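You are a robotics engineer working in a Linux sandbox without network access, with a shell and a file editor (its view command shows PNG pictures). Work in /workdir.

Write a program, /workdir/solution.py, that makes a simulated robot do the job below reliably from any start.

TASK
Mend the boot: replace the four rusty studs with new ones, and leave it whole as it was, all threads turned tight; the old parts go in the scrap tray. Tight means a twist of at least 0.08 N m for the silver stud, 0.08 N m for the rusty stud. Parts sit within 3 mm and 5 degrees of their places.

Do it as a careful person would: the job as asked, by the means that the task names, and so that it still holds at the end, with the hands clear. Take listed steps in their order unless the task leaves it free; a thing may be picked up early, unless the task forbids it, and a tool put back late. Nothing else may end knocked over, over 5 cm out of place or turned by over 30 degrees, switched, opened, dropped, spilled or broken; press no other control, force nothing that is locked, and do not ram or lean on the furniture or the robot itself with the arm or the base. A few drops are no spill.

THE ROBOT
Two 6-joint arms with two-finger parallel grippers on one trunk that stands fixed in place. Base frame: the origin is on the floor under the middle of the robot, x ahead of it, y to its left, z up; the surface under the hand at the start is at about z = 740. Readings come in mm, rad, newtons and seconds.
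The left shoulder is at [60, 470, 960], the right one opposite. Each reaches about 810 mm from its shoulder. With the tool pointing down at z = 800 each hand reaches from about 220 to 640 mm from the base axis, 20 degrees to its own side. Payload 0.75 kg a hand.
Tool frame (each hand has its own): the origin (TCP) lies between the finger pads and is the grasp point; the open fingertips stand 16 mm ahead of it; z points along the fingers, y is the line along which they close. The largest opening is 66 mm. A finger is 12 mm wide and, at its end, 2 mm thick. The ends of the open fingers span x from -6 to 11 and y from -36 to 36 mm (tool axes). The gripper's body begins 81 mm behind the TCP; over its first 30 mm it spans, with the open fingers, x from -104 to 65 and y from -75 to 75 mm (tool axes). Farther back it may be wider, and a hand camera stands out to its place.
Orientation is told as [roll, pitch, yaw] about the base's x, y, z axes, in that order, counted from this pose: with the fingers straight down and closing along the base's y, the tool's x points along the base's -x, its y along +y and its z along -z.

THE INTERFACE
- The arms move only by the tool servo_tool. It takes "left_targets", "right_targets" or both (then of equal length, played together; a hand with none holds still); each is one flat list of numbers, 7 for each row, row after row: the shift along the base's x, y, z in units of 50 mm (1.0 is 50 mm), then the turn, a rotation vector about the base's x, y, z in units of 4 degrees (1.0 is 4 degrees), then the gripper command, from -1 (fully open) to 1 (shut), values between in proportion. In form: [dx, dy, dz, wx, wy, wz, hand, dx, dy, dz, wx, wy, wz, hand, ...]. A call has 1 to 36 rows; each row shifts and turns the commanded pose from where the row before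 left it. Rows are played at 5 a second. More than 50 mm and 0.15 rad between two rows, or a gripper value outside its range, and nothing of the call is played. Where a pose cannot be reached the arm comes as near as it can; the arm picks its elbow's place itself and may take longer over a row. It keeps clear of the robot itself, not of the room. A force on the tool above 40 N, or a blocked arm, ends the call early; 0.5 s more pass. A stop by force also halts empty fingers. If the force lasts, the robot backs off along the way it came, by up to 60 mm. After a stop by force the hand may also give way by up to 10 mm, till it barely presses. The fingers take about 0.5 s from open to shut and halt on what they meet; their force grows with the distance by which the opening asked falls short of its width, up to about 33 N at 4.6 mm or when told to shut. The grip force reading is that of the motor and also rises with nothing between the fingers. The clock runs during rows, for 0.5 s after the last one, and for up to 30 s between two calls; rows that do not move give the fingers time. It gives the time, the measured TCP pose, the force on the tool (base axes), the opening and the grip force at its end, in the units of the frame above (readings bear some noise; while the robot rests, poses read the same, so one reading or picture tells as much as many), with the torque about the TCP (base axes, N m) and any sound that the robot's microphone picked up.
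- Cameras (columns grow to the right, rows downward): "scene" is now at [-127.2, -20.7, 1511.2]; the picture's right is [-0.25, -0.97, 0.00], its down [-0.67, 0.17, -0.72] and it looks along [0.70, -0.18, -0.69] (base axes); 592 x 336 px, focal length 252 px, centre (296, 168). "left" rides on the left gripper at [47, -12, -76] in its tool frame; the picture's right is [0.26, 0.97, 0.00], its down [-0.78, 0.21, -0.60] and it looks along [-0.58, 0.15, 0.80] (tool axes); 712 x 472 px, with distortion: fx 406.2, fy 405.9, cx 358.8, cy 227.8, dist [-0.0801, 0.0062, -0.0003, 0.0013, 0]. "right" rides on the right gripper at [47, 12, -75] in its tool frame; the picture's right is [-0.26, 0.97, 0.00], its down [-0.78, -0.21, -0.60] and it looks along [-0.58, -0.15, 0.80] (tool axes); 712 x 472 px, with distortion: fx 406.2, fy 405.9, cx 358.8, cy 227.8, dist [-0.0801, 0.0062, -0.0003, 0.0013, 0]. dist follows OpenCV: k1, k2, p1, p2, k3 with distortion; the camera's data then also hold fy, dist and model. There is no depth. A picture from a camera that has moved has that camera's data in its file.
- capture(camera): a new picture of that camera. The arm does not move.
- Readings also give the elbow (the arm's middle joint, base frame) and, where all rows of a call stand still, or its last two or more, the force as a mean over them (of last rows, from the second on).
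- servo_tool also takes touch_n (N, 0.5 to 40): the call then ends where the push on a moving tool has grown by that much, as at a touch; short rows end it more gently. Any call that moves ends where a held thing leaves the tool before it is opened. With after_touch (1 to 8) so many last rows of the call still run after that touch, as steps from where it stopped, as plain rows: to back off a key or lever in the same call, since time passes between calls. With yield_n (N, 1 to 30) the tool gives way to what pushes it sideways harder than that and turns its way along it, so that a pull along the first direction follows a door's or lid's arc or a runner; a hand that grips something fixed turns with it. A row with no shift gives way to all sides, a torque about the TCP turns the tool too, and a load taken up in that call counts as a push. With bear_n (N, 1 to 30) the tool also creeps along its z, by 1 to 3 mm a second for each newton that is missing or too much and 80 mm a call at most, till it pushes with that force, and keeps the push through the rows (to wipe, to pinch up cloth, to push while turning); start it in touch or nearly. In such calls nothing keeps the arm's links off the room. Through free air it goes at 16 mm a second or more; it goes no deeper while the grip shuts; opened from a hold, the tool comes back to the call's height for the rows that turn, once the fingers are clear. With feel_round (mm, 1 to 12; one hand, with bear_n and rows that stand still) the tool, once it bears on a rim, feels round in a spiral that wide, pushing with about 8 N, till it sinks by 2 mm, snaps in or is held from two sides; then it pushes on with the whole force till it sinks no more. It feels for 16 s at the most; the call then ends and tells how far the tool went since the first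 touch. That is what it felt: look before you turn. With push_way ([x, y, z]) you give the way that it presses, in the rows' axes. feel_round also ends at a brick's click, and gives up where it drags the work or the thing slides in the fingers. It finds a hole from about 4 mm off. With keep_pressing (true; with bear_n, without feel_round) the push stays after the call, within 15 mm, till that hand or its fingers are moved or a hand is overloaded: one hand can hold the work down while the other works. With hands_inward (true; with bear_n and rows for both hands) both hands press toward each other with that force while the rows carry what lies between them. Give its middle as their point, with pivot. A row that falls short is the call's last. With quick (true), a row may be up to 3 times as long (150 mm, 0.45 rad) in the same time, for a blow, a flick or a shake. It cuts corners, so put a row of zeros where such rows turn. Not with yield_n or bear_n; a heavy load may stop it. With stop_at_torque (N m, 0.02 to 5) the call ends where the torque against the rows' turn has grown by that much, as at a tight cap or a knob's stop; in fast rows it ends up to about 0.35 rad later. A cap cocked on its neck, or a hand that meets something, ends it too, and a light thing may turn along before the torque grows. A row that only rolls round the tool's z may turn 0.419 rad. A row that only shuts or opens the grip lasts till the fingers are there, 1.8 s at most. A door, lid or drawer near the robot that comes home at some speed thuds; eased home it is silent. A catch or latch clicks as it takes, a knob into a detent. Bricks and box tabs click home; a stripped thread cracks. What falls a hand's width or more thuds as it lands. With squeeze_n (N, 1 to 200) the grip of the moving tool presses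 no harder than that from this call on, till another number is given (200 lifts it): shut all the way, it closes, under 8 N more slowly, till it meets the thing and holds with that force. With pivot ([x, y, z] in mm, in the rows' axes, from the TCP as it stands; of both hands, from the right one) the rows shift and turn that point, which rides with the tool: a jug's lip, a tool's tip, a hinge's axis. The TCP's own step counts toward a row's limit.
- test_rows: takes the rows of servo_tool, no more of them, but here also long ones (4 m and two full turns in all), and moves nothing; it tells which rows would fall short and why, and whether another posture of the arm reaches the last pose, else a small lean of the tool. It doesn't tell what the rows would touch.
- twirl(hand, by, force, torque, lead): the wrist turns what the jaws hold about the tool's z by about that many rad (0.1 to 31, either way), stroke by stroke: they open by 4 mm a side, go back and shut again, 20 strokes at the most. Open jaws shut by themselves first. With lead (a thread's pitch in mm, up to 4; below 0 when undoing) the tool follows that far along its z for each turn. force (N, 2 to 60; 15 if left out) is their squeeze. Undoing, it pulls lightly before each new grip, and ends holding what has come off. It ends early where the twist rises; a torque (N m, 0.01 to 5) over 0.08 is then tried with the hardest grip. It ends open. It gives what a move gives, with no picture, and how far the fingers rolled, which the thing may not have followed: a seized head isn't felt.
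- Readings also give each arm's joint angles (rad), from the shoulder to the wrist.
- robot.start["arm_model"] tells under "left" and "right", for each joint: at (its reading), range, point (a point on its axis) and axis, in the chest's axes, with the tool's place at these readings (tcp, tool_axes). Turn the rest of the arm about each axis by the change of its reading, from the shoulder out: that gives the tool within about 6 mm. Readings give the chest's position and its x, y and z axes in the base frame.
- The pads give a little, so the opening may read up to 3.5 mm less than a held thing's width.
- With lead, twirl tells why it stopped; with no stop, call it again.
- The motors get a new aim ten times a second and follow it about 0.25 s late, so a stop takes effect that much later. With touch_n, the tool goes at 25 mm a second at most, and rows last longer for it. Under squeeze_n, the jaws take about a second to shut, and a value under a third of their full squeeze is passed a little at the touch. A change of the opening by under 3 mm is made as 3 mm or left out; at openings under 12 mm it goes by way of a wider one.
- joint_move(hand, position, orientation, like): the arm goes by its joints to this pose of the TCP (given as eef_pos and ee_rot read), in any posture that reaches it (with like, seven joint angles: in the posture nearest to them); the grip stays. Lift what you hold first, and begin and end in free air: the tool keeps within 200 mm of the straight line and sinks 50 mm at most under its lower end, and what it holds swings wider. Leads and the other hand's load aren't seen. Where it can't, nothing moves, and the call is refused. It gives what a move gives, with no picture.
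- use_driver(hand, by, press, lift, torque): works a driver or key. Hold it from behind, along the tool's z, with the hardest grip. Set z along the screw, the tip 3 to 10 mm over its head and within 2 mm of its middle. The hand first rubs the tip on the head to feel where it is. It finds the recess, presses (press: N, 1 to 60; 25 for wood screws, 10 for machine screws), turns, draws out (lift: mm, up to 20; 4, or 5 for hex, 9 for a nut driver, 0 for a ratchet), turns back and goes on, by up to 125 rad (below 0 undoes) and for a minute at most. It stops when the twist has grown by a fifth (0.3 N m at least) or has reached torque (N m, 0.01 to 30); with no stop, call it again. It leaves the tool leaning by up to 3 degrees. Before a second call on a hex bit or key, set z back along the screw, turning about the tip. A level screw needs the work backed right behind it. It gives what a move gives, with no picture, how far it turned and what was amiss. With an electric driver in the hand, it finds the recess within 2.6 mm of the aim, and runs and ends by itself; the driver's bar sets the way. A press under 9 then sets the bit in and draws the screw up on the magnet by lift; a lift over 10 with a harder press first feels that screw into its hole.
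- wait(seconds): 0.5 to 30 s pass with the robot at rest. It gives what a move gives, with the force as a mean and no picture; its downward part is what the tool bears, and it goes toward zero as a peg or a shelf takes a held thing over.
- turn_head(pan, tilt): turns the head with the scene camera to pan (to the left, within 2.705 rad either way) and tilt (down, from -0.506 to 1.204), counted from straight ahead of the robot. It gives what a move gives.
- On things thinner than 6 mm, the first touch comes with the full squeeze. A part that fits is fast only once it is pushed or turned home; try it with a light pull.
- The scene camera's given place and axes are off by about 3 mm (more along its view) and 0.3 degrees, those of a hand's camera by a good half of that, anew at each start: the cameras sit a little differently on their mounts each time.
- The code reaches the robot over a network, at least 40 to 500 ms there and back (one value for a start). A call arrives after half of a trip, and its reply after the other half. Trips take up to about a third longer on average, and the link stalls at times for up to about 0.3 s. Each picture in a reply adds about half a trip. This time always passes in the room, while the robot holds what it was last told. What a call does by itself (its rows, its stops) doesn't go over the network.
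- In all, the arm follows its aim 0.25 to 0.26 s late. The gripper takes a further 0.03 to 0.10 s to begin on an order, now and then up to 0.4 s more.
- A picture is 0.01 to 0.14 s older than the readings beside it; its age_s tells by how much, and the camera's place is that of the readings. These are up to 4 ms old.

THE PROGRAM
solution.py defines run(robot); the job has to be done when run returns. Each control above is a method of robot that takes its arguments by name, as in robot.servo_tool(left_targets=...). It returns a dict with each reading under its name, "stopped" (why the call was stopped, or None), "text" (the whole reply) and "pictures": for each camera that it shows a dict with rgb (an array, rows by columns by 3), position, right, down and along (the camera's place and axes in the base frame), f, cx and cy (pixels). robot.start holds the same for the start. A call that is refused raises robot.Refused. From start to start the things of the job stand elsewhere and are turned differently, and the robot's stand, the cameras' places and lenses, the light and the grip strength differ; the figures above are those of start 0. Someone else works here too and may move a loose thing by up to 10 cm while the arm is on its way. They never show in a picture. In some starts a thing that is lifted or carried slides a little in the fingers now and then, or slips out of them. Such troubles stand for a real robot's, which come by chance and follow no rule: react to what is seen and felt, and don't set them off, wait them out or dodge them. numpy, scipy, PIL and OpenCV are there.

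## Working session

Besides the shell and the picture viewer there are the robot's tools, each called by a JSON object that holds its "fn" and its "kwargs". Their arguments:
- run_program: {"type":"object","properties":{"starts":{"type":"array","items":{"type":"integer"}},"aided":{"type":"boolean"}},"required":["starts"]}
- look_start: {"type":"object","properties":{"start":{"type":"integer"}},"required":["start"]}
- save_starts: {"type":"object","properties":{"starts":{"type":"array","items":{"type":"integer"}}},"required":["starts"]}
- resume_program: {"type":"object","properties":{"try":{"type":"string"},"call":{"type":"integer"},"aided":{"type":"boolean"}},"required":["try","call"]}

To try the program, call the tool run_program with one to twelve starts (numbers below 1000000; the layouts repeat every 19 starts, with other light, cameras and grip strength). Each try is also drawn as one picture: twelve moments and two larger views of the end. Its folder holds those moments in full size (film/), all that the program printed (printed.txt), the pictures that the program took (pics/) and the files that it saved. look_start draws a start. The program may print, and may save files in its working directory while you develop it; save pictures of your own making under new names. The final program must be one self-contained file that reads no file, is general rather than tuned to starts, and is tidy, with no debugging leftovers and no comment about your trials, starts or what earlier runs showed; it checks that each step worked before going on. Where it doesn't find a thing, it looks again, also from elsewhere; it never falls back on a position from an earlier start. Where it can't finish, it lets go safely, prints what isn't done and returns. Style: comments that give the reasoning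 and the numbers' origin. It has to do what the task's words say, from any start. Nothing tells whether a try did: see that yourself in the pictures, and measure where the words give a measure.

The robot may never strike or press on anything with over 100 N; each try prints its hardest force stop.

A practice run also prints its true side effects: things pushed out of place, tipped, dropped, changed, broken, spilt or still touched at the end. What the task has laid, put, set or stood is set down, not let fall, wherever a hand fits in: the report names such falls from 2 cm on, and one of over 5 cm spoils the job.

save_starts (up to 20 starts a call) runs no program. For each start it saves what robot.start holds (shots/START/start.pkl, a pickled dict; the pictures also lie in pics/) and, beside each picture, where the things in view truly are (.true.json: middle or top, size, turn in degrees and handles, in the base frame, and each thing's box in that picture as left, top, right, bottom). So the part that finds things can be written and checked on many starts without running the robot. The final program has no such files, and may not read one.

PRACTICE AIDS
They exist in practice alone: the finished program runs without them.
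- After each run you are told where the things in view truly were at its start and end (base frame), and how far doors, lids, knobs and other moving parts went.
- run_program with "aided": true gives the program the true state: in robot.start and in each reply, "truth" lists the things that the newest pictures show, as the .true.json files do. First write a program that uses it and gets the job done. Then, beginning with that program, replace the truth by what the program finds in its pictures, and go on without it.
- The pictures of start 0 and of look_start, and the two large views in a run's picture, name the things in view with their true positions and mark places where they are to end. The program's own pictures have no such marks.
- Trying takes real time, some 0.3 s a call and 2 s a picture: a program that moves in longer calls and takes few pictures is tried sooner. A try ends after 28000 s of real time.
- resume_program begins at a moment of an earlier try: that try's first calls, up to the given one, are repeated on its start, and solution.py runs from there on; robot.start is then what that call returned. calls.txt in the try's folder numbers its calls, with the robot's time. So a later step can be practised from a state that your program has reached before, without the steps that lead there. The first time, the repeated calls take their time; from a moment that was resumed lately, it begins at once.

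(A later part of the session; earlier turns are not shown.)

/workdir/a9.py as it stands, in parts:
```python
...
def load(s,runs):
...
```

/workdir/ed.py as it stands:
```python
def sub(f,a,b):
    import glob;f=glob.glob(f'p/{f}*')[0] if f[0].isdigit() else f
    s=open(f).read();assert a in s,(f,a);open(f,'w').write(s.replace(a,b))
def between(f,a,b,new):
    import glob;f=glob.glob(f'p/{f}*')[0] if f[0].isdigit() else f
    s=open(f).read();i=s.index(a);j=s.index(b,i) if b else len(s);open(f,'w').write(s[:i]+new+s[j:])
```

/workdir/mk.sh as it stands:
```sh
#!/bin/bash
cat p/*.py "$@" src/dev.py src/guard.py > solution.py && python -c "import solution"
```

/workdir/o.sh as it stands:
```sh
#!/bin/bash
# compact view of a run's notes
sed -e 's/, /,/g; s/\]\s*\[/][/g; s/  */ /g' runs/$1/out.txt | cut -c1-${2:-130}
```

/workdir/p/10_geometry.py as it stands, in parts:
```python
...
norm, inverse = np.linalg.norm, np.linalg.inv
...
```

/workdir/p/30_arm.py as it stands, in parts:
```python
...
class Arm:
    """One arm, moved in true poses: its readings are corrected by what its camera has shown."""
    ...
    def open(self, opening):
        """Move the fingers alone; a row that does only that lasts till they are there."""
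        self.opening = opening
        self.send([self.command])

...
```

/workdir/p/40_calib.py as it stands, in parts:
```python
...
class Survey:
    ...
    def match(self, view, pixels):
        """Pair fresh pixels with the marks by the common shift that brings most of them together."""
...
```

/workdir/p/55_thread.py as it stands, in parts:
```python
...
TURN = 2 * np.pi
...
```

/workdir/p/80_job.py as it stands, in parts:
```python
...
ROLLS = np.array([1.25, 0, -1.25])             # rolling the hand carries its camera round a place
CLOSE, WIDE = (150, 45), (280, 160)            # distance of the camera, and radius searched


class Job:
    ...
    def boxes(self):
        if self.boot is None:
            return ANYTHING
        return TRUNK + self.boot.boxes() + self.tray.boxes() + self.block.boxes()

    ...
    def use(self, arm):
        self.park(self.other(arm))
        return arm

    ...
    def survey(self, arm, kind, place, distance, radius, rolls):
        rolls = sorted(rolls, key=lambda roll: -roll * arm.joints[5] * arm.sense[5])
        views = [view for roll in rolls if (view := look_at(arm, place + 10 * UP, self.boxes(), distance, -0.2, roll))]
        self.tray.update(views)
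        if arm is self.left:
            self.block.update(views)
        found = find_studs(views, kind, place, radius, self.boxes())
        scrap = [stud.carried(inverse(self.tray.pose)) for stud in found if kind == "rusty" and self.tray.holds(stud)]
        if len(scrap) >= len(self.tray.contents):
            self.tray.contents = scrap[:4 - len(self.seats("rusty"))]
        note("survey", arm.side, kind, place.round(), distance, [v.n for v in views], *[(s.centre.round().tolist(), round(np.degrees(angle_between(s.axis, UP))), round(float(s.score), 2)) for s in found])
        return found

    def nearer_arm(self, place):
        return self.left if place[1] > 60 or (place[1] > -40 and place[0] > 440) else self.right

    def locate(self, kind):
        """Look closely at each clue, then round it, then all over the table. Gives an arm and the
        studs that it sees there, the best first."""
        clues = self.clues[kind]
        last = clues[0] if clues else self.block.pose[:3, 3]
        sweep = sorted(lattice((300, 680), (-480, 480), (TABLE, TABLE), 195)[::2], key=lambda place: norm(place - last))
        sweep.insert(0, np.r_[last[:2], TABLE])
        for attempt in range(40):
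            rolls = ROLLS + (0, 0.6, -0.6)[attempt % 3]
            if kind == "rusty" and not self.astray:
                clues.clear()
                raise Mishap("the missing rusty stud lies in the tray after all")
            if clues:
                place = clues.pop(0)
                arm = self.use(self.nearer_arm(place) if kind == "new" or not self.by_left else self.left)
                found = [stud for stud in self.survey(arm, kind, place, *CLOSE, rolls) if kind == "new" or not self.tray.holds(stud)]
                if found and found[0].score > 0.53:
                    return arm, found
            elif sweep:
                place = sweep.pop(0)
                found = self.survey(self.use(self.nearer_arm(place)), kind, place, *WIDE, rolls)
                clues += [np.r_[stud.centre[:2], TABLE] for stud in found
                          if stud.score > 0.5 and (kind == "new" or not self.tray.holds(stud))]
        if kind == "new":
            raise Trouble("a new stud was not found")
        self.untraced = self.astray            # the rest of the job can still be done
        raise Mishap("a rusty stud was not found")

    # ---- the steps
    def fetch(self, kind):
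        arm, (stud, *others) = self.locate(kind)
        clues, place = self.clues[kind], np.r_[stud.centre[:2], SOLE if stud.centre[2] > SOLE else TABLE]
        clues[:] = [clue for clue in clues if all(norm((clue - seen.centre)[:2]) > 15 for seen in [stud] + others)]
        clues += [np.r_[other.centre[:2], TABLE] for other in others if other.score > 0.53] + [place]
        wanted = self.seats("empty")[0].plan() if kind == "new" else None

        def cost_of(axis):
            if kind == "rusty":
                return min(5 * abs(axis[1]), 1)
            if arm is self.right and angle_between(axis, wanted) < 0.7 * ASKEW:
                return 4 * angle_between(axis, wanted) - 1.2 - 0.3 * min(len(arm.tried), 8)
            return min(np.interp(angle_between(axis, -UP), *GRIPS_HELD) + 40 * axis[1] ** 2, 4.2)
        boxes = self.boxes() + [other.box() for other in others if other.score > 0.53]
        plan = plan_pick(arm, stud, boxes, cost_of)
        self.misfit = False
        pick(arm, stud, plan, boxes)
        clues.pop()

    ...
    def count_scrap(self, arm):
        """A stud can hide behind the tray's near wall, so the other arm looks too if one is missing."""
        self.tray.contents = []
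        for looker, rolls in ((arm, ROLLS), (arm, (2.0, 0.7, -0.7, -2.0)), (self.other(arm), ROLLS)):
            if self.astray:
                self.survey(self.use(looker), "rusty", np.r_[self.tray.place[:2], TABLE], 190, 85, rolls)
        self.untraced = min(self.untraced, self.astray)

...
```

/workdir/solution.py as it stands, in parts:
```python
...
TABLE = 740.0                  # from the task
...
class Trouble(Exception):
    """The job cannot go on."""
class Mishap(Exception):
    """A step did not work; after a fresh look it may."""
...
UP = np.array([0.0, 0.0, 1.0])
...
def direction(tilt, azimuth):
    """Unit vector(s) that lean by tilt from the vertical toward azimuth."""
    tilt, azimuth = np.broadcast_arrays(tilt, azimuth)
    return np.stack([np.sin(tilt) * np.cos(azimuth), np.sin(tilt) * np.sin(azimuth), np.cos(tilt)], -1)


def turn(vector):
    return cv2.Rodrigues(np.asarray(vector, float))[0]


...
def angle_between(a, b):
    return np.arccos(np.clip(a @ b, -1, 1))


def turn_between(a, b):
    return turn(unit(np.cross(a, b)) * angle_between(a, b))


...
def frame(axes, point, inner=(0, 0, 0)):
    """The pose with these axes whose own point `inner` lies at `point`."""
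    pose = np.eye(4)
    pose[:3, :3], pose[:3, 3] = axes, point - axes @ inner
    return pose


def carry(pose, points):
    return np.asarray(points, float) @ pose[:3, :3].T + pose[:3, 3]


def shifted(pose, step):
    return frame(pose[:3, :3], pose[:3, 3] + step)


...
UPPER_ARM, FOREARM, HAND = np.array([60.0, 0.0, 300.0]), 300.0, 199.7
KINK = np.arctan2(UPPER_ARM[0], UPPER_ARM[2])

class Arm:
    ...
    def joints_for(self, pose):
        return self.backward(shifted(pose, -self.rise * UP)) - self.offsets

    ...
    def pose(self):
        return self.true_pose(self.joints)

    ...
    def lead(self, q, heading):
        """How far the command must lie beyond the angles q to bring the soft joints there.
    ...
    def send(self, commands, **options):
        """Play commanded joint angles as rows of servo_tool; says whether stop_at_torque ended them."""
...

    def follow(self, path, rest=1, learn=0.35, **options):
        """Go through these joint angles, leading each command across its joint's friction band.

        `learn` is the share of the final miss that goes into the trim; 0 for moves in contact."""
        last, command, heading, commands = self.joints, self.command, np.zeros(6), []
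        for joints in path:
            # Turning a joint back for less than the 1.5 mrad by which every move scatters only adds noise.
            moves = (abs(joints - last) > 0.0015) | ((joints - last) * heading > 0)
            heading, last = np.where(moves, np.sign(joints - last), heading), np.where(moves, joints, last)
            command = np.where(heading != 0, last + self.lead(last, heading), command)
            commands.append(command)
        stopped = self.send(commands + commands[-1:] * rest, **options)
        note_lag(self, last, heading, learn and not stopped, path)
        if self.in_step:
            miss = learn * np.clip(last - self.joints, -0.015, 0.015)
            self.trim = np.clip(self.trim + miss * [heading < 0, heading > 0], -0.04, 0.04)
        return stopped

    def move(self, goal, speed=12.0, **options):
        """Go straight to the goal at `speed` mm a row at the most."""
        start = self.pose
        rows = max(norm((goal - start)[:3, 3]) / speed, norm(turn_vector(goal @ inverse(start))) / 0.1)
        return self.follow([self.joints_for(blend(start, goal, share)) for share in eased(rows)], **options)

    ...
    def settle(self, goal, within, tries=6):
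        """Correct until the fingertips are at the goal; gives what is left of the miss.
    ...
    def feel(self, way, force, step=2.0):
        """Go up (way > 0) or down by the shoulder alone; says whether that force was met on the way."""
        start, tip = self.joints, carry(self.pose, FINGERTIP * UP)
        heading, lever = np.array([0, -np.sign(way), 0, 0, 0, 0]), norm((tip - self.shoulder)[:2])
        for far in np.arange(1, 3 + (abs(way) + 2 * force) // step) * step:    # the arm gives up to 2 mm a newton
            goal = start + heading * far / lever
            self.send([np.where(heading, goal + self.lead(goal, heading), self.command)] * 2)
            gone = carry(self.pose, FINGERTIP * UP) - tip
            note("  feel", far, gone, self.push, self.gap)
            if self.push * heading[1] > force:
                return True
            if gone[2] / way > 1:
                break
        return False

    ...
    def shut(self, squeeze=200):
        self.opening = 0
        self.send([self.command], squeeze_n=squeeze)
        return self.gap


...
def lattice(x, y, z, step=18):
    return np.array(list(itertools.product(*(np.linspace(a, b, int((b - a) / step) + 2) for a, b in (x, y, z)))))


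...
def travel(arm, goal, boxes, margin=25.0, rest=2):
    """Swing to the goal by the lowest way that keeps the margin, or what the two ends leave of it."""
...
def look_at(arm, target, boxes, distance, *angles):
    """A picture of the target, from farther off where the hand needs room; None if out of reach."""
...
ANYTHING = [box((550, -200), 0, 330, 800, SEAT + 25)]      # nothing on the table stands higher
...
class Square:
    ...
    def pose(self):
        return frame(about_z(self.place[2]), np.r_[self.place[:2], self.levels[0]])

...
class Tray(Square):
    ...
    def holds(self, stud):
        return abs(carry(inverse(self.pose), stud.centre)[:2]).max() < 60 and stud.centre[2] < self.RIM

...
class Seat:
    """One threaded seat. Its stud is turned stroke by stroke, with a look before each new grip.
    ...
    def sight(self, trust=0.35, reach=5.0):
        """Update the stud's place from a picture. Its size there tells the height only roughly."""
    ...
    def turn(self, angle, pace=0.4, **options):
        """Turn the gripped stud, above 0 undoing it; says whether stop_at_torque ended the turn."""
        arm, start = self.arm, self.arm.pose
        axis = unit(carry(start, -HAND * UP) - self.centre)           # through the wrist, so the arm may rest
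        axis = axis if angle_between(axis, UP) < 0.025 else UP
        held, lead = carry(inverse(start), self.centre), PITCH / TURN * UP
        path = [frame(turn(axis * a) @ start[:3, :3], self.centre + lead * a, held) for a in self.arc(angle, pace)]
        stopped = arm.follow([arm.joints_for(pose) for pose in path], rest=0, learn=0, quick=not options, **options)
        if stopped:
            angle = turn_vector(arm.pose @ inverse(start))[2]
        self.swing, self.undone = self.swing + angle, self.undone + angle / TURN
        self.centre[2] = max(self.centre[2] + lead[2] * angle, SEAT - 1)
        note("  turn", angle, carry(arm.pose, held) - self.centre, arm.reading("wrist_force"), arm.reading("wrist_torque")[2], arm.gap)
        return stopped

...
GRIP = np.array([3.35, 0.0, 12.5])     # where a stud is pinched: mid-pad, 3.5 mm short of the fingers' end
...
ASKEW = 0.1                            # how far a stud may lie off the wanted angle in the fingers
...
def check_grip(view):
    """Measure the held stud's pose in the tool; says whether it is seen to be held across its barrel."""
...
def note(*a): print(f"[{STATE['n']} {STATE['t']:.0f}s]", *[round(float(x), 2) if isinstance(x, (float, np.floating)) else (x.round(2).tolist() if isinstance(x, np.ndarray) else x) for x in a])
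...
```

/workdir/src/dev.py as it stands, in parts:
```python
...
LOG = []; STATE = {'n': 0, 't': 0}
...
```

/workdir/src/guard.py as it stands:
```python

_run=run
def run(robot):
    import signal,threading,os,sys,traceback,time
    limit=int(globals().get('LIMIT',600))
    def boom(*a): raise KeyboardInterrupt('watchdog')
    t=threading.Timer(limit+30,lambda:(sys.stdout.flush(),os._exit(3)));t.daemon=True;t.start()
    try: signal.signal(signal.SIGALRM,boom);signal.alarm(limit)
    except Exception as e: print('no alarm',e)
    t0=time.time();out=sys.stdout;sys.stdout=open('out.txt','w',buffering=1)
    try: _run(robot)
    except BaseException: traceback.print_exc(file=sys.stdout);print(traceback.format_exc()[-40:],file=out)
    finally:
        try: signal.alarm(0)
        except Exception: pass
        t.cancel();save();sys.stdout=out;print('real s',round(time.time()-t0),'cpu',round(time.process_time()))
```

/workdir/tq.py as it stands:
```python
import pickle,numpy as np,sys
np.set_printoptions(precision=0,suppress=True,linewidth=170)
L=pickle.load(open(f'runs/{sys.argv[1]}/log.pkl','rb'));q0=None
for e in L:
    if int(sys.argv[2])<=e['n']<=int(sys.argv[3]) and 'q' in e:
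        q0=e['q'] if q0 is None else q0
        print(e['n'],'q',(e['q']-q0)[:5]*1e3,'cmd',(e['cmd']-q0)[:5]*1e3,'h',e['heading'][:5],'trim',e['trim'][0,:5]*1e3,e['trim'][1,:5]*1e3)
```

```bash
cd /workdir && cat > cr3.py <<'E'
import numpy as np,pickle,glob
np.set_printoptions(precision=2,suppress=True,linewidth=170)
R=np.load('v/cr.npy');D=np.zeros((len(R),3))
for d in glob.glob('runs/02[45]*'):
    L=pickle.load(open(d+'/log.pkl','rb'));B=np.array([(e['n'],*t['centre'][:2],t['yaw']) for e in L for t in e['r'].get('truth') or [] if 'boot' in t['name']]);B[:,3]=np.degrees(np.unwrap(np.radians(B[:,3])))
    for i in np.nonzero(R[:,-2]==int(d.split('start')[1]))[0]:
        k=min(np.searchsorted(B[:,0],R[i,-1]),len(B)-1);D[i]=(B[k]-B[k-1])[1:]
for nm,m in (('t1',R[:,0]<3),('t<30',(R[:,0]>3)&(R[:,0]<30)),('t>30',R[:,0]>30)):
    for s in (1,-1):
        for nn,mm in (('up',R[:,6]<-5),('down',R[:,6]>5)):
            k=m&(R[:,1]*s>0)&mm;print(nm,s,nn,k.sum(),D[k].mean(0),np.linalg.norm(D[k,:2],axis=1).mean().round(2),'band',R[k,5:10].mean(0))
E
python cr3.py; python tq.py 025_start72 548 554 | sed 's/\.//g; s/  */ /g'
```

```text
t1 1 up 208 [-0.23 -0.1   0.01] 0.37 band [  1.24 -12.37   1.93   0.9    0.79]
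t1 1 down 158 [-0.04  0.   -0.  ] 0.08 band [ 0.82 12.96  0.56  0.7   0.05]
t1 -1 up 197 [-0.38 -0.24  0.03] 0.68 band [  0.7  -12.12   2.7    0.03   0.21]
t1 -1 down 139 [-0.01 -0.03 -0.01] 0.12 band [ 0.77 12.5  -1.1   0.07  0.66]
t<30 1 up 25 [-0.08 -0.16 -0.04] 0.35 band [  1.11 -14.88   2.2    0.51   2.15]
t<30 1 down 234 [-0.03 -0.09 -0.01] 0.2 band [ 1.99 15.22 -3.09  0.52  0.74]
t<30 -1 up 31 [-0.1   0.03  0.06] 0.63 band [ -1.07 -15.55   4.59   0.11  -1.43]
t<30 -1 down 198 [-0.03  0.04  0.  ] 0.18 band [-2.11 16.09 -4.01  0.38  0.05]
t>30 1 up 104 [-0.23 -0.43 -0.18] 0.73 band [ -0.43 -16.57   6.73   0.35  -1.15]
t>30 1 down 224 [-0.17 -0.33 -0.13] 0.51 band [ 1.73 15.75 -3.57  0.93  0.43]
t>30 -1 up 31 [ 0.06 -0.16 -0.13] 0.73 band [ -1.6  -15.68   3.57   0.28  -1.28]
t>30 -1 down 251 [ 0.04 -0.06 -0.02] 0.36 band [-2.44 16.72 -4.83  0.4   0.19]
548 q [0 0 0 0 0] cmd [ -6 -6 -11 5 3] h [-1 1 -1 -1 1] trim [-1 -1 9 2 -5] [-1 -3 10 1 -7]
551 q [ 394 -11 18 -1367 -18] cmd [ 397 -20 16 -1370 -27] h [ 1 1 -1 1 1] trim [-1 -1 9 2 -5] [-1 -3 10 1 -7]
```

```bash
cd /workdir && python - <<'E'
from ed import *
between('30','    def follow','        note_lag','''    def follow(self, path, rest=1, learn=0.35, bear=0.0, **options):
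        """Go through these joint angles, leading each command across its joint's friction band.

        `learn` is the share of the final miss that goes into the trim; 0 for moves in contact.
        With `bear` the hand bears down by about so many newtons on the way."""
        last, command, heading, commands = self.joints, self.command, SHOULDER * (bear > 0), []
        if bear:
            command = last + self.lead(last, heading)
        for joints in path:
            # Turning a joint back for less than the 1.5 mrad by which every move scatters only adds noise.
            moves = (abs(joints - last) > 0.0015) | ((joints - last) * heading > 0)
            heading, last = np.where(moves, np.sign(joints - last), heading), np.where(moves, joints, last)
            command = np.where(heading != 0, last + self.lead(last, heading), command)
            commands.append(command + SHOULDER * bear / 400)           # it gives by 1/400 rad a newton
        stopped = self.send(commands[:-1] + [command] * (1 + rest), **options)
''')
sub('30','''KINK = np''','''SHOULDER = np.array([0, 1, 0, 0, 0, 0])        # the joint that lowers the whole arm
KINK = np''')
sub('30','np.array([0, -np.sign(way), 0, 0, 0, 0])','-np.sign(way) * SHOULDER')
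sub('55','''        stopped = arm.follow([arm.joints_for(pose) for pose in path], rest=0, learn=0, quick=not options, **options)''',
'''        # The boot stands free, and it wanders off if the hand takes any of its weight.
        stopped = arm.follow([arm.joints_for(pose) for pose in path], rest=0, learn=0, bear=3, quick=not options, **options)''')
between('80','    def locate','    # ---- the steps','''    def sweep(self, last):
        """Places to search, with distance and radius: round the last one, all over the table, and
        then more closely, since a stud beside the tray or the block shows from one side only."""
        def by_distance(places):
            return sorted(places[::2], key=lambda place: norm(place - last))
        wide = [(place, *WIDE) for place in [last] + by_distance(lattice((300, 680), (-680, 680), (TABLE, TABLE), 200))]
        near = [(place, *NEAR) for place in by_distance(lattice((300, 700), (-400, 400), (TABLE, TABLE), 105))]
        return wide[:5] + near[:12] + wide[5:] + near[12:]

    def locate(self, kind):
        """Look closely at each clue, and sweep the table for more. Gives an arm and the studs that
        it sees there, the best first."""
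        clues, doubts = self.clues[kind], []
        sweep = self.sweep(np.r_[(clues[0] if clues else self.block.place)[:2], TABLE])
        for attempt in range(120):
            rolls = ROLLS + (0, 0.6, -0.6)[attempt % 3]
            if kind == "rusty" and not self.astray:
                clues.clear()
                raise Mishap("the missing rusty stud lies in the tray after all")
            if not (clues or sweep):
                break
            place, distance, radius = (clues.pop(0), *CLOSE) if clues else sweep.pop(0)
            arm = self.left if kind == "rusty" and self.by_left and attempt == 0 else self.nearer_arm(place)
            found = [stud for stud in self.survey(self.use(arm), kind, place, distance, radius, rolls)
                     if kind == "new" or not self.tray.holds(stud)]
            if distance == CLOSE[0] and found and found[0].score > SURE:
                return arm, found
            for stud in found:                 # a doubtful one gets two close looks at the most
                if stud.score > SURE or sum(norm(stud.centre - other) < 20 for other in doubts) < 2:
                    clues.append(np.r_[stud.centre[:2], TABLE])
                    doubts.append(stud.centre)
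        if kind == "new":
            raise Trouble("a new stud was not found")
        self.untraced = self.astray            # the rest of the job can still be done
        raise Mishap("a rusty stud was not found")

''')
sub('80','''CLOSE, WIDE = (150, 45), (280, 160)            # distance of the camera, and radius searched
''','''CLOSE, NEAR, WIDE = (150, 45), (190, 85), (280, 160)       # distance of the camera, and radius searched
SURE = 0.53                                    # chance matches of a stud's outline score less
''')
sub('80','other.score > 0.53','other.score > SURE')
sub('80','TABLE], 190, 85, rolls)','TABLE], *NEAR, rolls)')
sub('80','''        views = [view for roll in rolls if (view := look_at(arm, place + 10 * UP, self.boxes(), distance, -0.2, roll))]
''','''        boxes = self.boxes() + ANYTHING * (distance == WIDE[0] and abs(place[1]) > 400)    # other things stand out there
        views = [view for roll in rolls if (view := look_at(arm, place + 10 * UP, boxes, distance, -0.2, roll))]
''')
E
cat > src/e14.py <<'E'
LIMIT=6000
_start=Seat.start
def start2(self,boxes):
    arm=self.arm;rng=np.random.default_rng(STATE['n'])
    if getattr(self,'pecks',0)>=32: return _start(self,boxes)
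    first=min(self.span[1]-.1,.9)
    def over(point):
        axes=self.pose(first)[:3,:3];return frame(turn_between(axes@arm.held.axis,UP)@axes,point,arm.held.centre)
    arm.shut()
    for i in range(32):
        if getattr(self,'pecks',0)>=32: break
        self.pecks=getattr(self,'pecks',0)+1
        if i%8==0 or not arm.in_step:
            travel(arm,frame(over(self.home)[:3,:3],self.home,arm.held.centre+[9,0,34]),boxes)
            view=self.sight(0.,12.)
            if not check_grip(view) or angle_between(arm.held.axis,self.pose(0)[2,:3])>2*ASKEW: raise Mishap('shifted')
            arm.move(over(self.home+22*UP),8)
        sq,step,r=(200,10)[rng.integers(2)],(2.,3.5)[rng.integers(2)],rng.uniform(0,2.2)
        goal=over(self.home+10.5*UP+r*direction(np.pi/2,rng.uniform(0,7)));res='ok'
        try:
            arm.move(goal,4);arm.settle(goal,1.2,2);arm.shut(sq);arm.feel(-10,3.5,step);c=carry(arm.pose,arm.held.centre)-self.home
        except Mishap as m:
            res=str(m)[:70];c=carry(arm.pose,GRIP)-self.home
            if not arm.held: note('PECK',sq,step,c,np.degrees(self.tilt),res);raise
        note('PECK',sq,step,c,np.degrees(self.tilt),res)
        if arm.feel(5,5,3.5): note('STUCK');arm.shut();self.centre=carry(arm.pose,arm.held.centre);self.swing=first;self.undone=6;self.turn(.5);self.centre=self.home
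        arm.move(shifted(goal,3*UP),6,rest=0,learn=0)
    arm.move(shifted(arm.pose,15*UP),6)
    _start(self,boxes)
Seat.start=start2
E
./mk.sh src/e14.py; sed -i 's/LIMIT=6000/LIMIT=800/' solution.py; sed -i 's/ANYTHING \* (distance == WIDE\[0\] and abs(place\[1\]) > 400)   /(ANYTHING if distance == WIDE[0] and abs(place[1]) > 400 else [])/' p/80_job.py solution.py; grep -n "other things stand" solution.py
```

```text
1475:        boxes = self.boxes() + (ANYTHING if distance == WIDE[0] and abs(place[1]) > 400 else []) # other things stand out there
```

{"fn": "run_program", "kwargs": {"starts": [67], "aided": true}}

```text
start 67: the program ran to its end; ended at 873 s after 605 calls; force stops 2, the hardest at 40 N; side effects: wj stud4 on the floor; wj stud0 is still touched; picture: runs/026_start67/film.png
truly, at the start (base frame, mm): football boot middle [355.0, -230.0, 803.0], turned 173.0 degrees; silver stud middle [586.0, 218.0, 758.0], turned -42.0 degrees; silver stud middle [341.0, -200.0, 871.0], turned 173.0 degrees; silver stud middle [612.0, 163.0, 757.0], turned 170.0 degrees; silver stud middle [589.0, 92.0, 758.0], turned 59.0 degrees; silver stud middle [286.0, -251.0, 871.0], turned 173.0 degrees; rusty stud middle [446.0, -218.0, 871.0], turned 173.0 degrees; rusty stud middle [441.0, -263.0, 871.0], turned 173.0 degrees; rusty stud middle [334.0, -256.0, 871.0], turned 173.0 degrees; rusty stud middle [293.0, -194.0, 871.0], turned 173.0 degrees; scrap top [554.0, -53.0, 744.0], turned 85.0 degrees; scrap tray middle [554.0, -53.0, 755.0], turned 85.0 degrees; green stud block middle [549.0, 152.0, 749.0], turned -87.0 degrees
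truly, at the end (base frame, mm): football boot middle [353.0, -233.0, 803.0], turned 172.0 degrees; silver stud middle [444.0, -222.0, 872.0], turned -76.0 degrees; silver stud middle [339.0, -203.0, 871.0], turned 172.0 degrees; silver stud middle [612.0, 163.0, 757.0], turned 170.0 degrees; silver stud middle [283.0, -253.0, 871.0], turned 172.0 degrees; rusty stud middle [438.0, -268.0, 871.0], turned 172.0 degrees; rusty stud middle [331.0, -258.0, 871.0], turned 172.0 degrees; rusty stud middle [291.0, -195.0, 871.0], turned 173.0 degrees; scrap top [554.0, -53.0, 744.0], turned 85.0 degrees; scrap tray middle [554.0, -53.0, 755.0], turned 85.0 degrees; green stud block middle [549.0, 152.0, 749.0], turned -87.0 degrees
^^^^^^^^^^^
KeyboardInterrupt: watchdog

real s 800 cpu 38
```

```bash
cd /workdir && ./o.sh 026_start67 125 | grep -E "PECK|STUCK|MISHAP|peck|in hand" | sed -E 's/^\[([0-9]+) [0-9]+s\]/\1/; s/PECK //; s/ 0.89//; s/stopped in row . \(right hand\)//' | tail -42
```

```text
196 200 3.5 [-2.05,-1.06,5.77] ok
204 10 3.5 [1.08,1.07,5.76] ok
212 10 2.0 [-1.17,-2.65,6.24] : the force on the tool passed its limit 
218 in hand [1.97,-0.0,13.06][0.05,0.0,-1.0] -> [0.91,-0.44,13.1][0.05,0.02,-1.0] 1.01 17.0 tilt 0.42 ('s',[444,-205,9
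223 10 2.0 [-3.27,0.59,4.95] ok
232 10 2.0 [-1.92,-3.2,4.85] ok
240 200 2.0 [-3.51,-1.87,4.97] ok
248 10 3.5 [-2.89,-0.75,4.96] ok
252 in hand [0.91,-0.0,13.1][0.05,0.0,-1.0] -> [0.75,-0.47,13.38][0.04,0.02,-1.0] 0.99 17.0 tilt 0.48 ('s',[446,-207,9
263 10 2.0 [-0.07,-1.74,4.59] ok
273 10 3.5 [1.09,-1.15,2.68] ok
282 200 2.0 [-0.57,0.69,3.98] ok
290 200 2.0 [-0.31,-5.1,5.29] : the force on the tool passed its limit 
296 in hand [0.75,-0.0,13.38][0.04,0.0,-1.0] -> [0.11,-0.66,12.91][0.05,0.01,-1.0] 0.94 17.0 tilt 0.47 ('s',[446,-207,
303 200 2.0 [-0.39,-2.19,4.41] ok
313 200 3.5 [1.21,1.21,2.92] ok
322 10 2.0 [-1.91,-1.19,4.19] ok
334 200 2.0 [-0.18,-2.52,4.02] ok
338 in hand [0.11,-0.0,12.91][0.05,0.0,-1.0] -> [0.49,-0.6,13.16][0.05,0.02,-1.0] 0.91 16.6 tilt 0.17 ('s',[444,-212,9
349 10 2.0 [-2.08,0.44,3.76] ok
358 10 2.0 [-0.48,-1.13,3.93] ok
372 200 2.0 [0.33,-0.67,2.16] ok
380 10 3.5 [-4.12,-2.05,0.15] a new stud has slipped away
380 MISHAP a new stud has slipped away
417 in hand [2.87,-0.0,13.01][-0.07,0.0,-1.0] -> [3.04,0.31,13.1][-0.05,-0.0,-1.0] 0.91 17.0 tilt 1.24 ('s',[586,218,7
448 in hand [2.3,-0.0,12.3][-0.0,0.0,-1.0] -> [2.06,-0.34,12.17][-0.0,-0.01,-1.0] 0.81 17.0 tilt 38.28 ('s',[356,-51,7
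451 in hand [2.06,-0.0,12.17][-0.0,-0.0,-1.0] -> [2.02,-0.5,12.5][0.01,0.02,-1.0] 0.92 16.6 tilt 1.3 ('s',[445,-211,90
461 10 2.0 [0.72,0.61,3.76] ok
471 200 2.0 [0.17,-0.71,4.13] ok
479 200 2.0 [-2.73,-1.12,5.25] ok
488 10 2.0 [-1.85,-1.68,5.09] ok
496 10 3.5 [-3.76,0.83,5.04] ok
506 10 3.5 [0.59,-0.77,3.9] ok
514 10 3.5 [-0.04,-1.77,4.05] ok
523 200 2.0 [-3.13,-1.46,5.17] ok
528 in hand [2.02,-0.0,12.5][0.01,0.0,-1.0] -> [1.67,-0.47,12.75][0.03,0.02,-1.0] 0.97 16.6 tilt 0.93 ('s',[446,-212,9
535 10 3.5 [-1.38,-1.26,5.0] ok
541 200 3.5 [-3.41,-1.12,5.09] ok
550 200 3.5 [1.32,0.86,3.7] ok
558 10 3.5 [-0.28,-3.7,5.08] ok
566 in hand [1.67,-0.0,12.75][0.03,0.0,-1.0] -> [2.34,-0.57,13.24][0.02,0.03,-1.0] 0.95 16.6 tilt 0.88 ('s',[445,-214,
578 peck 0 0.73 [1.0,0.37,7.17] 3.17 ('s',[444,-222,876],131,0)
```

```bash
cd /workdir && python - <<'E'
import pickle,numpy as np,re
L={e['n']:e for e in pickle.load(open('runs/026_start67/log.pkl','rb'))}
for l in open('runs/026_start67/out.txt'):
    m=re.match(r'\[(\d+) \d+s\] PECK (\d+) (\S+) (\[.*\]) \S+ (.*)',l)
    if m and int(m[1])<=380:
        n=int(m[1]);k=n
        while 'squeeze_n' not in L[k]['kw']: k-=1
        P=np.array([L[i]['r']['right_eef_pos'] for i in range(k,n+1)])-[442,-218,880]
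        keep=[0]+[i for i in range(1,len(P)) if np.linalg.norm(P[i]-P[i-1])>.35]
        print(n,m[2],m[5][:5],' '.join('(%.1f %.1f %.1f)'%tuple(P[i]) for i in keep[-4:]))
E
```

```text
187 10 ok (3.3 6.5 14.3) (2.5 6.1 10.2) (3.7 5.2 8.6)
196 200 ok (2.5 6.0 14.7) (2.0 5.5 11.6) (1.5 5.3 9.8)
204 10 ok (5.1 7.5 13.8) (4.5 7.3 9.9)
212 10 stopp (5.0 5.8 13.5) (4.5 5.7 11.9) (3.1 5.0 9.6)
223 10 ok (0.9 6.0 14.1) (-0.5 5.7 10.4) (-0.6 5.5 9.1)
232 10 ok (1.7 3.0 13.9) (1.4 2.8 13.1) (1.5 2.1 11.2) (0.8 1.8 9.1)
240 200 ok (0.5 3.5 13.7) (-1.1 2.6 10.4) (-1.3 2.6 9.1) (-0.8 3.1 9.1)
248 10 ok (0.5 4.9 13.4) (0.0 4.5 9.9) (-0.2 4.2 9.1)
263 10 ok (2.6 3.4 14.1) (3.0 3.4 11.2) (3.0 3.4 10.7) (2.8 3.1 9.1)
273 10 ok (5.0 2.8 15.4) (4.6 2.9 11.7) (4.9 2.9 9.4) (3.9 3.7 7.2)
282 200 ok (2.6 5.5 14.2) (3.4 5.7 12.2) (2.5 5.4 8.8) (2.4 5.4 8.3)
290 200 stopp (3.5 3.4 14.5) (3.1 3.2 12.7) (3.2 2.2 8.7)
303 200 ok (2.9 -0.4 14.4) (2.8 -0.4 12.9) (2.1 -0.7 8.9) (1.9 -0.7 8.4)
313 200 ok (3.0 2.0 14.1) (4.0 2.9 10.0) (3.7 2.9 9.3) (3.5 2.8 6.9)
322 10 ok (2.1 1.5 14.5) (1.7 1.1 12.5) (0.8 0.4 9.2) (0.4 0.4 8.3)
334 200 ok (2.8 -0.6 13.3) (2.5 -0.8 10.8) (2.2 -1.0 9.0) (2.2 -0.9 8.0)
349 10 ok (1.8 3.8 13.3) (1.7 3.8 12.8) (1.6 3.6 11.7) (0.4 2.7 8.0)
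358 10 ok (2.8 2.9 15.5) (3.0 1.6 13.0) (2.7 1.6 12.0) (2.0 1.1 8.1)
372 200 ok (3.3 1.3 8.8) (2.8 1.8 8.6) (3.0 1.8 7.4) (2.9 1.6 6.3)
380 10 a new (1.9 2.1 14.0) (1.1 1.6 10.3) (0.9 1.9 9.0) (-0.7 3.0 3.4)
```

```bash
cd /workdir && cat > src/e14.py <<'E'
LIMIT=2100
def start2(self,boxes):
    arm=self.arm;rng=np.random.default_rng(STATE['n'])
    first=min(self.span[1]-.1,.9)
    def over(point,up=UP):
        axes=self.pose(first)[:3,:3];return frame(turn_between(axes@arm.held.axis,up)@axes,point,arm.held.centre)
    arm.shut()
    for i in range(400):
        if i%10==0 or not arm.in_step:
            travel(arm,frame(over(self.home)[:3,:3],self.home,arm.held.centre+[9,0,34]),boxes)
            view=self.sight(0.,12.)
            if not check_grip(view) or angle_between(arm.held.axis,self.pose(0)[2,:3])>2*ASKEW or arm.held.centre[0]<-.5: raise Mishap('shifted')
            lean=(0,3.5)[rng.integers(2)];up=direction(np.radians(lean),rng.uniform(0,TURN))
            arm.move(over(self.home+22*UP,up),8)
        step,r=(1.2,3.5)[rng.integers(2)],rng.uniform(0,1)**1.5*5
        goal=over(self.home+9.5*UP+r*direction(np.pi/2,rng.uniform(0,TURN))+.7*direction(np.pi/2,self.outward),up);res='ok';ph='move'
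        try:
            arm.move(goal,4);ph='feel';arm.feel(-10,3.,step);c=carry(arm.pose,arm.held.centre-9.4*arm.held.axis)-self.home;ph='up'
            arm.move(shifted(arm.pose,8*UP),4,rest=0,learn=0)
        except Mishap as m:
            res=ph+('_F' if arm.held else '_X')
            A=Arm(arm.robot,'right');A.offsets,A.rise=arm.offsets,arm.rise;A.reply=[e for e in LOG if e['call']!='capture'][-2]['r']
            c=carry(goal if ph=='move' else A.pose,H.centre-9.4*H.axis)-self.home
            if not arm.held: note('PECK',lean,step,c,np.degrees(self.tilt),res);raise
        note('PECK',lean,step,c,np.degrees(self.tilt),res);H=arm.held
Seat.start=start2
E
sed -i 's/^    arm.shut()$/    arm.shut();H=arm.held/' src/e14.py; ./mk.sh src/e14.py
```

```text
(no output)
```

{"fn": "run_program", "kwargs": {"starts": [67,69,12,31,50,5,1,16], "aided": true}}

```text
start 67: the program ran to its end; ended at 2141 s after 1459 calls; force stops 4, the hardest at 40 N; side effects: wj stud0 is still touched; picture: runs/027_start67/film.png
truly, at the start (base frame, mm): football boot middle [355.0, -230.0, 803.0], turned 173.0 degrees; silver stud middle [586.0, 218.0, 758.0], turned -42.0 degrees; silver stud middle [341.0, -200.0, 871.0], turned 173.0 degrees; silver stud middle [612.0, 163.0, 757.0], turned 170.0 degrees; silver stud middle [589.0, 92.0, 758.0], turned 59.0 degrees; silver stud middle [286.0, -251.0, 871.0], turned 173.0 degrees; rusty stud middle [446.0, -218.0, 871.0], turned 173.0 degrees; rusty stud middle [441.0, -263.0, 871.0], turned 173.0 degrees; rusty stud middle [334.0, -256.0, 871.0], turned 173.0 degrees; rusty stud middle [293.0, -194.0, 871.0], turned 173.0 degrees; scrap top [554.0, -53.0, 744.0], turned 85.0 degrees;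 scrap tray middle [554.0, -53.0, 755.0], turned 85.0 degrees; green stud block middle [549.0, 152.0, 749.0], turned -87.0 degrees
truly, at the end (base frame, mm): football boot middle [362.0, -239.0, 803.0], turned 168.0 degrees; silver stud middle [337.0, -25.0, 773.0], turned -25.0 degrees; silver stud middle [476.0, 198.0, 758.0], turned -21.0 degrees; silver stud middle [351.0, -207.0, 871.0], turned 168.0 degrees; silver stud middle [291.0, -253.0, 871.0], turned 168.0 degrees; rusty stud middle [444.0, -280.0, 871.0], turned 168.0 degrees; rusty stud middle [339.0, -262.0, 871.0], turned 168.0 degrees; rusty stud middle [304.0, -196.0, 871.0], turned 168.0 degrees; scrap tray middle [555.0, -52.0, 755.0], turned 85.0 degrees; green stud block middle [548.0, 152.0, 749.0], turned -87.0 degrees
^^^^^^^^^^^
KeyboardInterrupt: watchdog

real s 2100 cpu 101

start 69: the program ran to its end; ended at 1324 s after 883 calls; force stops 61, the hardest at 50 N; side effects: wj scrap was pushed out of place; wj boot is still touched; wj stud3 is still touched; picture: runs/027_start69/film.png
truly, at the start (base frame, mm): football boot middle [486.0, -314.0, 803.0], turned -171.0 degrees; silver stud middle [464.0, -289.0, 871.0], turned -171.0 degrees; silver stud middle [425.0, -352.0, 871.0], turned -171.0 degrees; rusty stud middle [571.0, -278.0, 871.0], turned -171.0 degrees; rusty stud middle [577.0, -323.0, 871.0], turned -171.0 degrees; rusty stud middle [472.0, -344.0, 871.0], turned -171.0 degrees; rusty stud middle [416.0, -295.0, 871.0], turned -171.0 degrees; scrap top [531.0, -92.0, 744.0], turned 42.0 degrees
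truly, at the end (base frame, mm): football boot middle [412.0, -140.0, 798.0], turned -144.0 degrees; silver stud middle [868.0, -233.0, 749.0], turned 125.0 degrees; silver stud middle [560.0, 222.0, 749.0], turned -153.0 degrees; silver stud middle [343.0, -29.0, 791.0], turned 124.0 degrees; rusty stud middle [553.0, 19.0, 753.0], turned 94.0 degrees; rusty stud middle [355.0, -91.0, 802.0], turned -144.0 degrees; scrap top [564.0, -32.0, 744.0], turned 13.0 degrees; scrap tray middle [564.0, -32.0, 755.0], turned 13.0 degrees; green stud block middle [585.0, 111.0, 749.0], turned -90.0 degrees
^^^^^^^^^^^
KeyboardInterrupt: watchdog

real s 2100 cpu 213

start 12: the program ran to its end; ended at 2329 s after 1321 calls; force stops 14, the hardest at 59 N; side effects: wj scrap was pushed out of place; picture: runs/027_start12/film.png
truly, at the start (base frame, mm): football boot middle [486.0, -314.0, 803.0], turned -171.0 degrees; silver stud middle [464.0, -289.0, 871.0], turned -171.0 degrees; silver stud middle [425.0, -352.0, 871.0], turned -171.0 degrees; rusty stud middle [571.0, -278.0, 871.0], turned -171.0 degrees; rusty stud middle [577.0, -323.0, 871.0], turned -171.0 degrees; rusty stud middle [472.0, -344.0, 871.0], turned -171.0 degrees; rusty stud middle [416.0, -295.0, 871.0], turned -171.0 degrees; scrap top [531.0, -92.0, 744.0], turned 42.0 degrees
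truly, at the end (base frame, mm): football boot middle [433.0, -145.0, 803.0], turned -75.0 degrees; silver stud middle [324.0, -4.0, 749.0], turned 115.0 degrees; silver stud middle [321.0, -69.0, 750.0], turned 169.0 degrees; silver stud middle [410.0, -170.0, 871.0], turned -74.0 degrees; silver stud middle [387.0, -65.0, 876.0], turned -123.0 degrees; silver stud middle [334.0, -23.0, 749.0], turned -142.0 degrees; rusty stud middle [454.0, 55.0, 753.0], turned 173.0 degrees; rusty stud middle [431.0, -53.0, 871.0], turned -64.0 degrees; rusty stud middle [422.0, -217.0, 871.0], turned -75.0 degrees; scrap top [455.0, 74.0, 744.0], turned -20.0 degrees; green stud block middle [589.0, 162.0, 749.0], turned -113.0 degrees; scrap tray middle [455.0, 74.0, 755.0], turned -20.0 degrees
^^^^^^^^^^^
KeyboardInterrupt: watchdog

real s 2100 cpu 466

start 31: the program ran to its end; ended at 1942 s after 1390 calls; force stops 4, the hardest at 40 N; side effects: wj stud3 is still touched; picture: runs/027_start31/film.png
truly, at the start (base frame, mm): football boot middle [486.0, -314.0, 803.0], turned -171.0 degrees; silver stud middle [572.0, 36.0, 749.0], turned -143.0 degrees; silver stud middle [560.0, 222.0, 749.0], turned -153.0 degrees; silver stud middle [679.0, 94.0, 750.0], turned -110.0 degrees; silver stud middle [647.0, 161.0, 757.0], turned -75.0 degrees; silver stud middle [425.0, -352.0, 871.0], turned -171.0 degrees; rusty stud middle [571.0, -278.0, 871.0], turned -171.0 degrees; rusty stud middle [577.0, -323.0, 871.0], turned -171.0 degrees; rusty stud middle [472.0, -344.0, 871.0], turned -171.0 degrees; rusty stud middle [416.0, -295.0, 871.0], turned -171.0 degrees; scrap top [531.0, -92.0, 744.0], turned 42.0 degrees; scrap tray middle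 [531.0, -92.0, 755.0], turned 42.0 degrees; green stud block middle [585.0, 110.0, 749.0], turned -90.0 degrees
truly, at the end (base frame, mm): football boot middle [486.0, -291.0, 803.0], turned -168.0 degrees; silver stud middle [572.0, 36.0, 749.0], turned -143.0 degrees; silver stud middle [570.0, -250.0, 882.0], turned 177.0 degrees; silver stud middle [647.0, 161.0, 757.0], turned -75.0 degrees; rusty stud middle [521.0, -93.0, 754.0], turned -119.0 degrees; rusty stud middle [578.0, -295.0, 871.0], turned -168.0 degrees; scrap top [531.0, -92.0, 744.0], turned 42.0 degrees; scrap tray middle [531.0, -92.0, 755.0], turned 42.0 degrees; green stud block middle [585.0, 110.0, 749.0], turned -90.0 degrees
^^^^^^^^^^^
KeyboardInterrupt: watchdog

real s 2100 cpu 74

start 50: the program ran to its end; ended at 2066 s after 1104 calls; force stops 2, the hardest at 43 N; side effects: wj scrap was pushed out of place; wj stud1 is still touched; wj stud4 is still touched; wj worn1 was dropped, not set down; picture: runs/027_start50/film.png
truly, at the start (base frame, mm): football boot middle [486.0, -314.0, 803.0], turned -171.0 degrees; silver stud middle [572.0, 36.0, 749.0], turned -143.0 degrees; silver stud middle [560.0, 222.0, 749.0], turned -153.0 degrees; silver stud middle [464.0, -289.0, 871.0], turned -171.0 degrees; silver stud middle [679.0, 93.0, 750.0], turned -110.0 degrees; silver stud middle [648.0, 161.0, 757.0], turned -75.0 degrees; silver stud middle [424.0, -353.0, 871.0], turned -171.0 degrees; rusty stud middle [570.0, -278.0, 871.0], turned -171.0 degrees; rusty stud middle [577.0, -323.0, 871.0], turned -171.0 degrees; rusty stud middle [472.0, -344.0, 871.0], turned -171.0 degrees; rusty stud middle [416.0, -295.0, 871.0], turned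 -171.0 degrees; scrap top [531.0, -92.0, 744.0], turned 42.0 degrees; scrap tray middle [531.0, -92.0, 755.0], turned 42.0 degrees; green stud block middle [585.0, 110.0, 749.0], turned -90.0 degrees
truly, at the end (base frame, mm): football boot middle [453.0, -307.0, 803.0], turned -155.0 degrees; silver stud middle [589.0, 37.0, 749.0], turned -152.0 degrees; silver stud middle [527.0, -235.0, 893.0], turned -10.0 degrees; silver stud middle [679.0, 93.0, 750.0], turned -110.0 degrees; silver stud middle [524.0, -248.0, 876.0], turned -42.0 degrees; rusty stud middle [544.0, -290.0, 871.0], turned -154.0 degrees; scrap top [517.0, -21.0, 744.0], turned 2.0 degrees; scrap tray middle [517.0, -21.0, 755.0], turned 2.0 degrees; green stud block middle [585.0, 112.0, 749.0], turned -91.0 degrees
^^^^^^^^^^^
KeyboardInterrupt: watchdog

real s 2100 cpu 160

start 5: the program ran to its end; ended at 2451 s after 1436 calls; force stops 0; side effects: wj stud3 is still touched; picture: runs/027_start5/film.png
truly, at the start (base frame, mm): football boot middle [466.0, -225.0, 803.0], turned -133.0 degrees; silver stud middle [488.0, 160.0, 749.0], turned 108.0 degrees; silver stud middle [621.0, 268.0, 757.0], turned 77.0 degrees; silver stud middle [433.0, -219.0, 871.0], turned -133.0 degrees; silver stud middle [567.0, 136.0, 749.0], turned 175.0 degrees; silver stud middle [664.0, 160.0, 749.0], turned -41.0 degrees; silver stud middle [441.0, -294.0, 871.0], turned -133.0 degrees; rusty stud middle [474.0, -258.0, 871.0], turned -133.0 degrees; rusty stud middle [399.0, -254.0, 871.0], turned -133.0 degrees; scrap top [538.0, 40.0, 744.0], turned -174.0 degrees; scrap tray middle [538.0, 40.0, 755.0], turned -174.0 degrees
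truly, at the end (base frame, mm): football boot middle [468.0, -220.0, 803.0], turned -132.0 degrees; silver stud middle [328.0, -46.0, 756.0], turned -19.0 degrees; scrap top [538.0, 40.0, 744.0], turned -174.0 degrees; scrap tray middle [538.0, 40.0, 755.0], turned -174.0 degrees; green stud block middle [585.0, 210.0, 749.0], turned -90.0 degrees
^^^^^^^^^^^
KeyboardInterrupt: watchdog

real s 2100 cpu 309

start 1: the program ran to its end; ended at 2269 s after 1615 calls; force stops 7, the hardest at 40 N; side effects: wj stud0 is still touched; picture: runs/027_start1/film.png
truly, at the start (base frame, mm): football boot middle [505.0, -266.0, 803.0], turned -174.0 degrees; silver stud middle [502.0, 97.0, 758.0], turned -85.0 degrees; silver stud middle [651.0, 152.0, 749.0], turned -73.0 degrees; silver stud middle [484.0, -240.0, 871.0], turned -174.0 degrees; silver stud middle [443.0, -302.0, 871.0], turned -174.0 degrees; rusty stud middle [591.0, -233.0, 871.0], turned -174.0 degrees; rusty stud middle [597.0, -279.0, 871.0], turned -174.0 degrees; rusty stud middle [491.0, -296.0, 871.0], turned -174.0 degrees; rusty stud middle [436.0, -245.0, 871.0], turned -174.0 degrees; scrap top [527.0, -72.0, 744.0], turned 17.0 degrees; scrap tray middle [527.0, -72.0, 755.0], turned 17.0 degrees; green stud block middle [535.0, 160.0, 749.0], turned -90.0 degrees
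truly, at the end (base frame, mm): football boot middle [521.0, -271.0, 803.0], turned 176.0 degrees; silver stud middle [613.0, -253.0, 879.0], turned 86.0 degrees; silver stud middle [491.0, 260.0, 750.0], turned -49.0 degrees; rusty stud middle [522.0, -82.0, 753.0], turned 89.0 degrees; rusty stud middle [609.0, -300.0, 871.0], turned 176.0 degrees; scrap top [528.0, -72.0, 744.0], turned 17.0 degrees; scrap tray middle [528.0, -72.0, 755.0], turned 17.0 degrees; green stud block middle [535.0, 160.0, 749.0], turned -90.0 degrees
^^^^^^^^^^^
KeyboardInterrupt: watchdog

real s 2100 cpu 68

start 16: the program ran to its end; ended at 1562 s after 989 calls; force stops 32, the hardest at 65 N; side effects: wj stud1 is still touched; wj stud4 is still touched; wj boot is still touched; picture: runs/027_start16/film.png
truly, at the start (base frame, mm): football boot middle [600.0, -252.0, 803.0], turned -152.0 degrees; silver stud middle [455.0, 105.0, 750.0], turned 120.0 degrees; silver stud middle [571.0, -235.0, 871.0], turned -152.0 degrees; silver stud middle [515.0, 103.0, 750.0], turned -112.0 degrees; scrap top [571.0, 16.0, 744.0], turned -94.0 degrees; scrap tray middle [571.0, 16.0, 755.0], turned -94.0 degrees; green stud block middle [527.0, 212.0, 749.0], turned -91.0 degrees
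truly, at the end (base frame, mm): football boot middle [359.0, -169.0, 803.0], turned -65.0 degrees; silver stud middle [358.0, -40.0, 787.0], turned -102.0 degrees; scrap tray middle [571.0, 16.0, 755.0], turned -94.0 degrees; green stud block middle [527.0, 212.0, 749.0], turned -91.0 degrees
^^^^^^^^^^^
KeyboardInterrupt: watchdog

real s 2100 cpu 121
```

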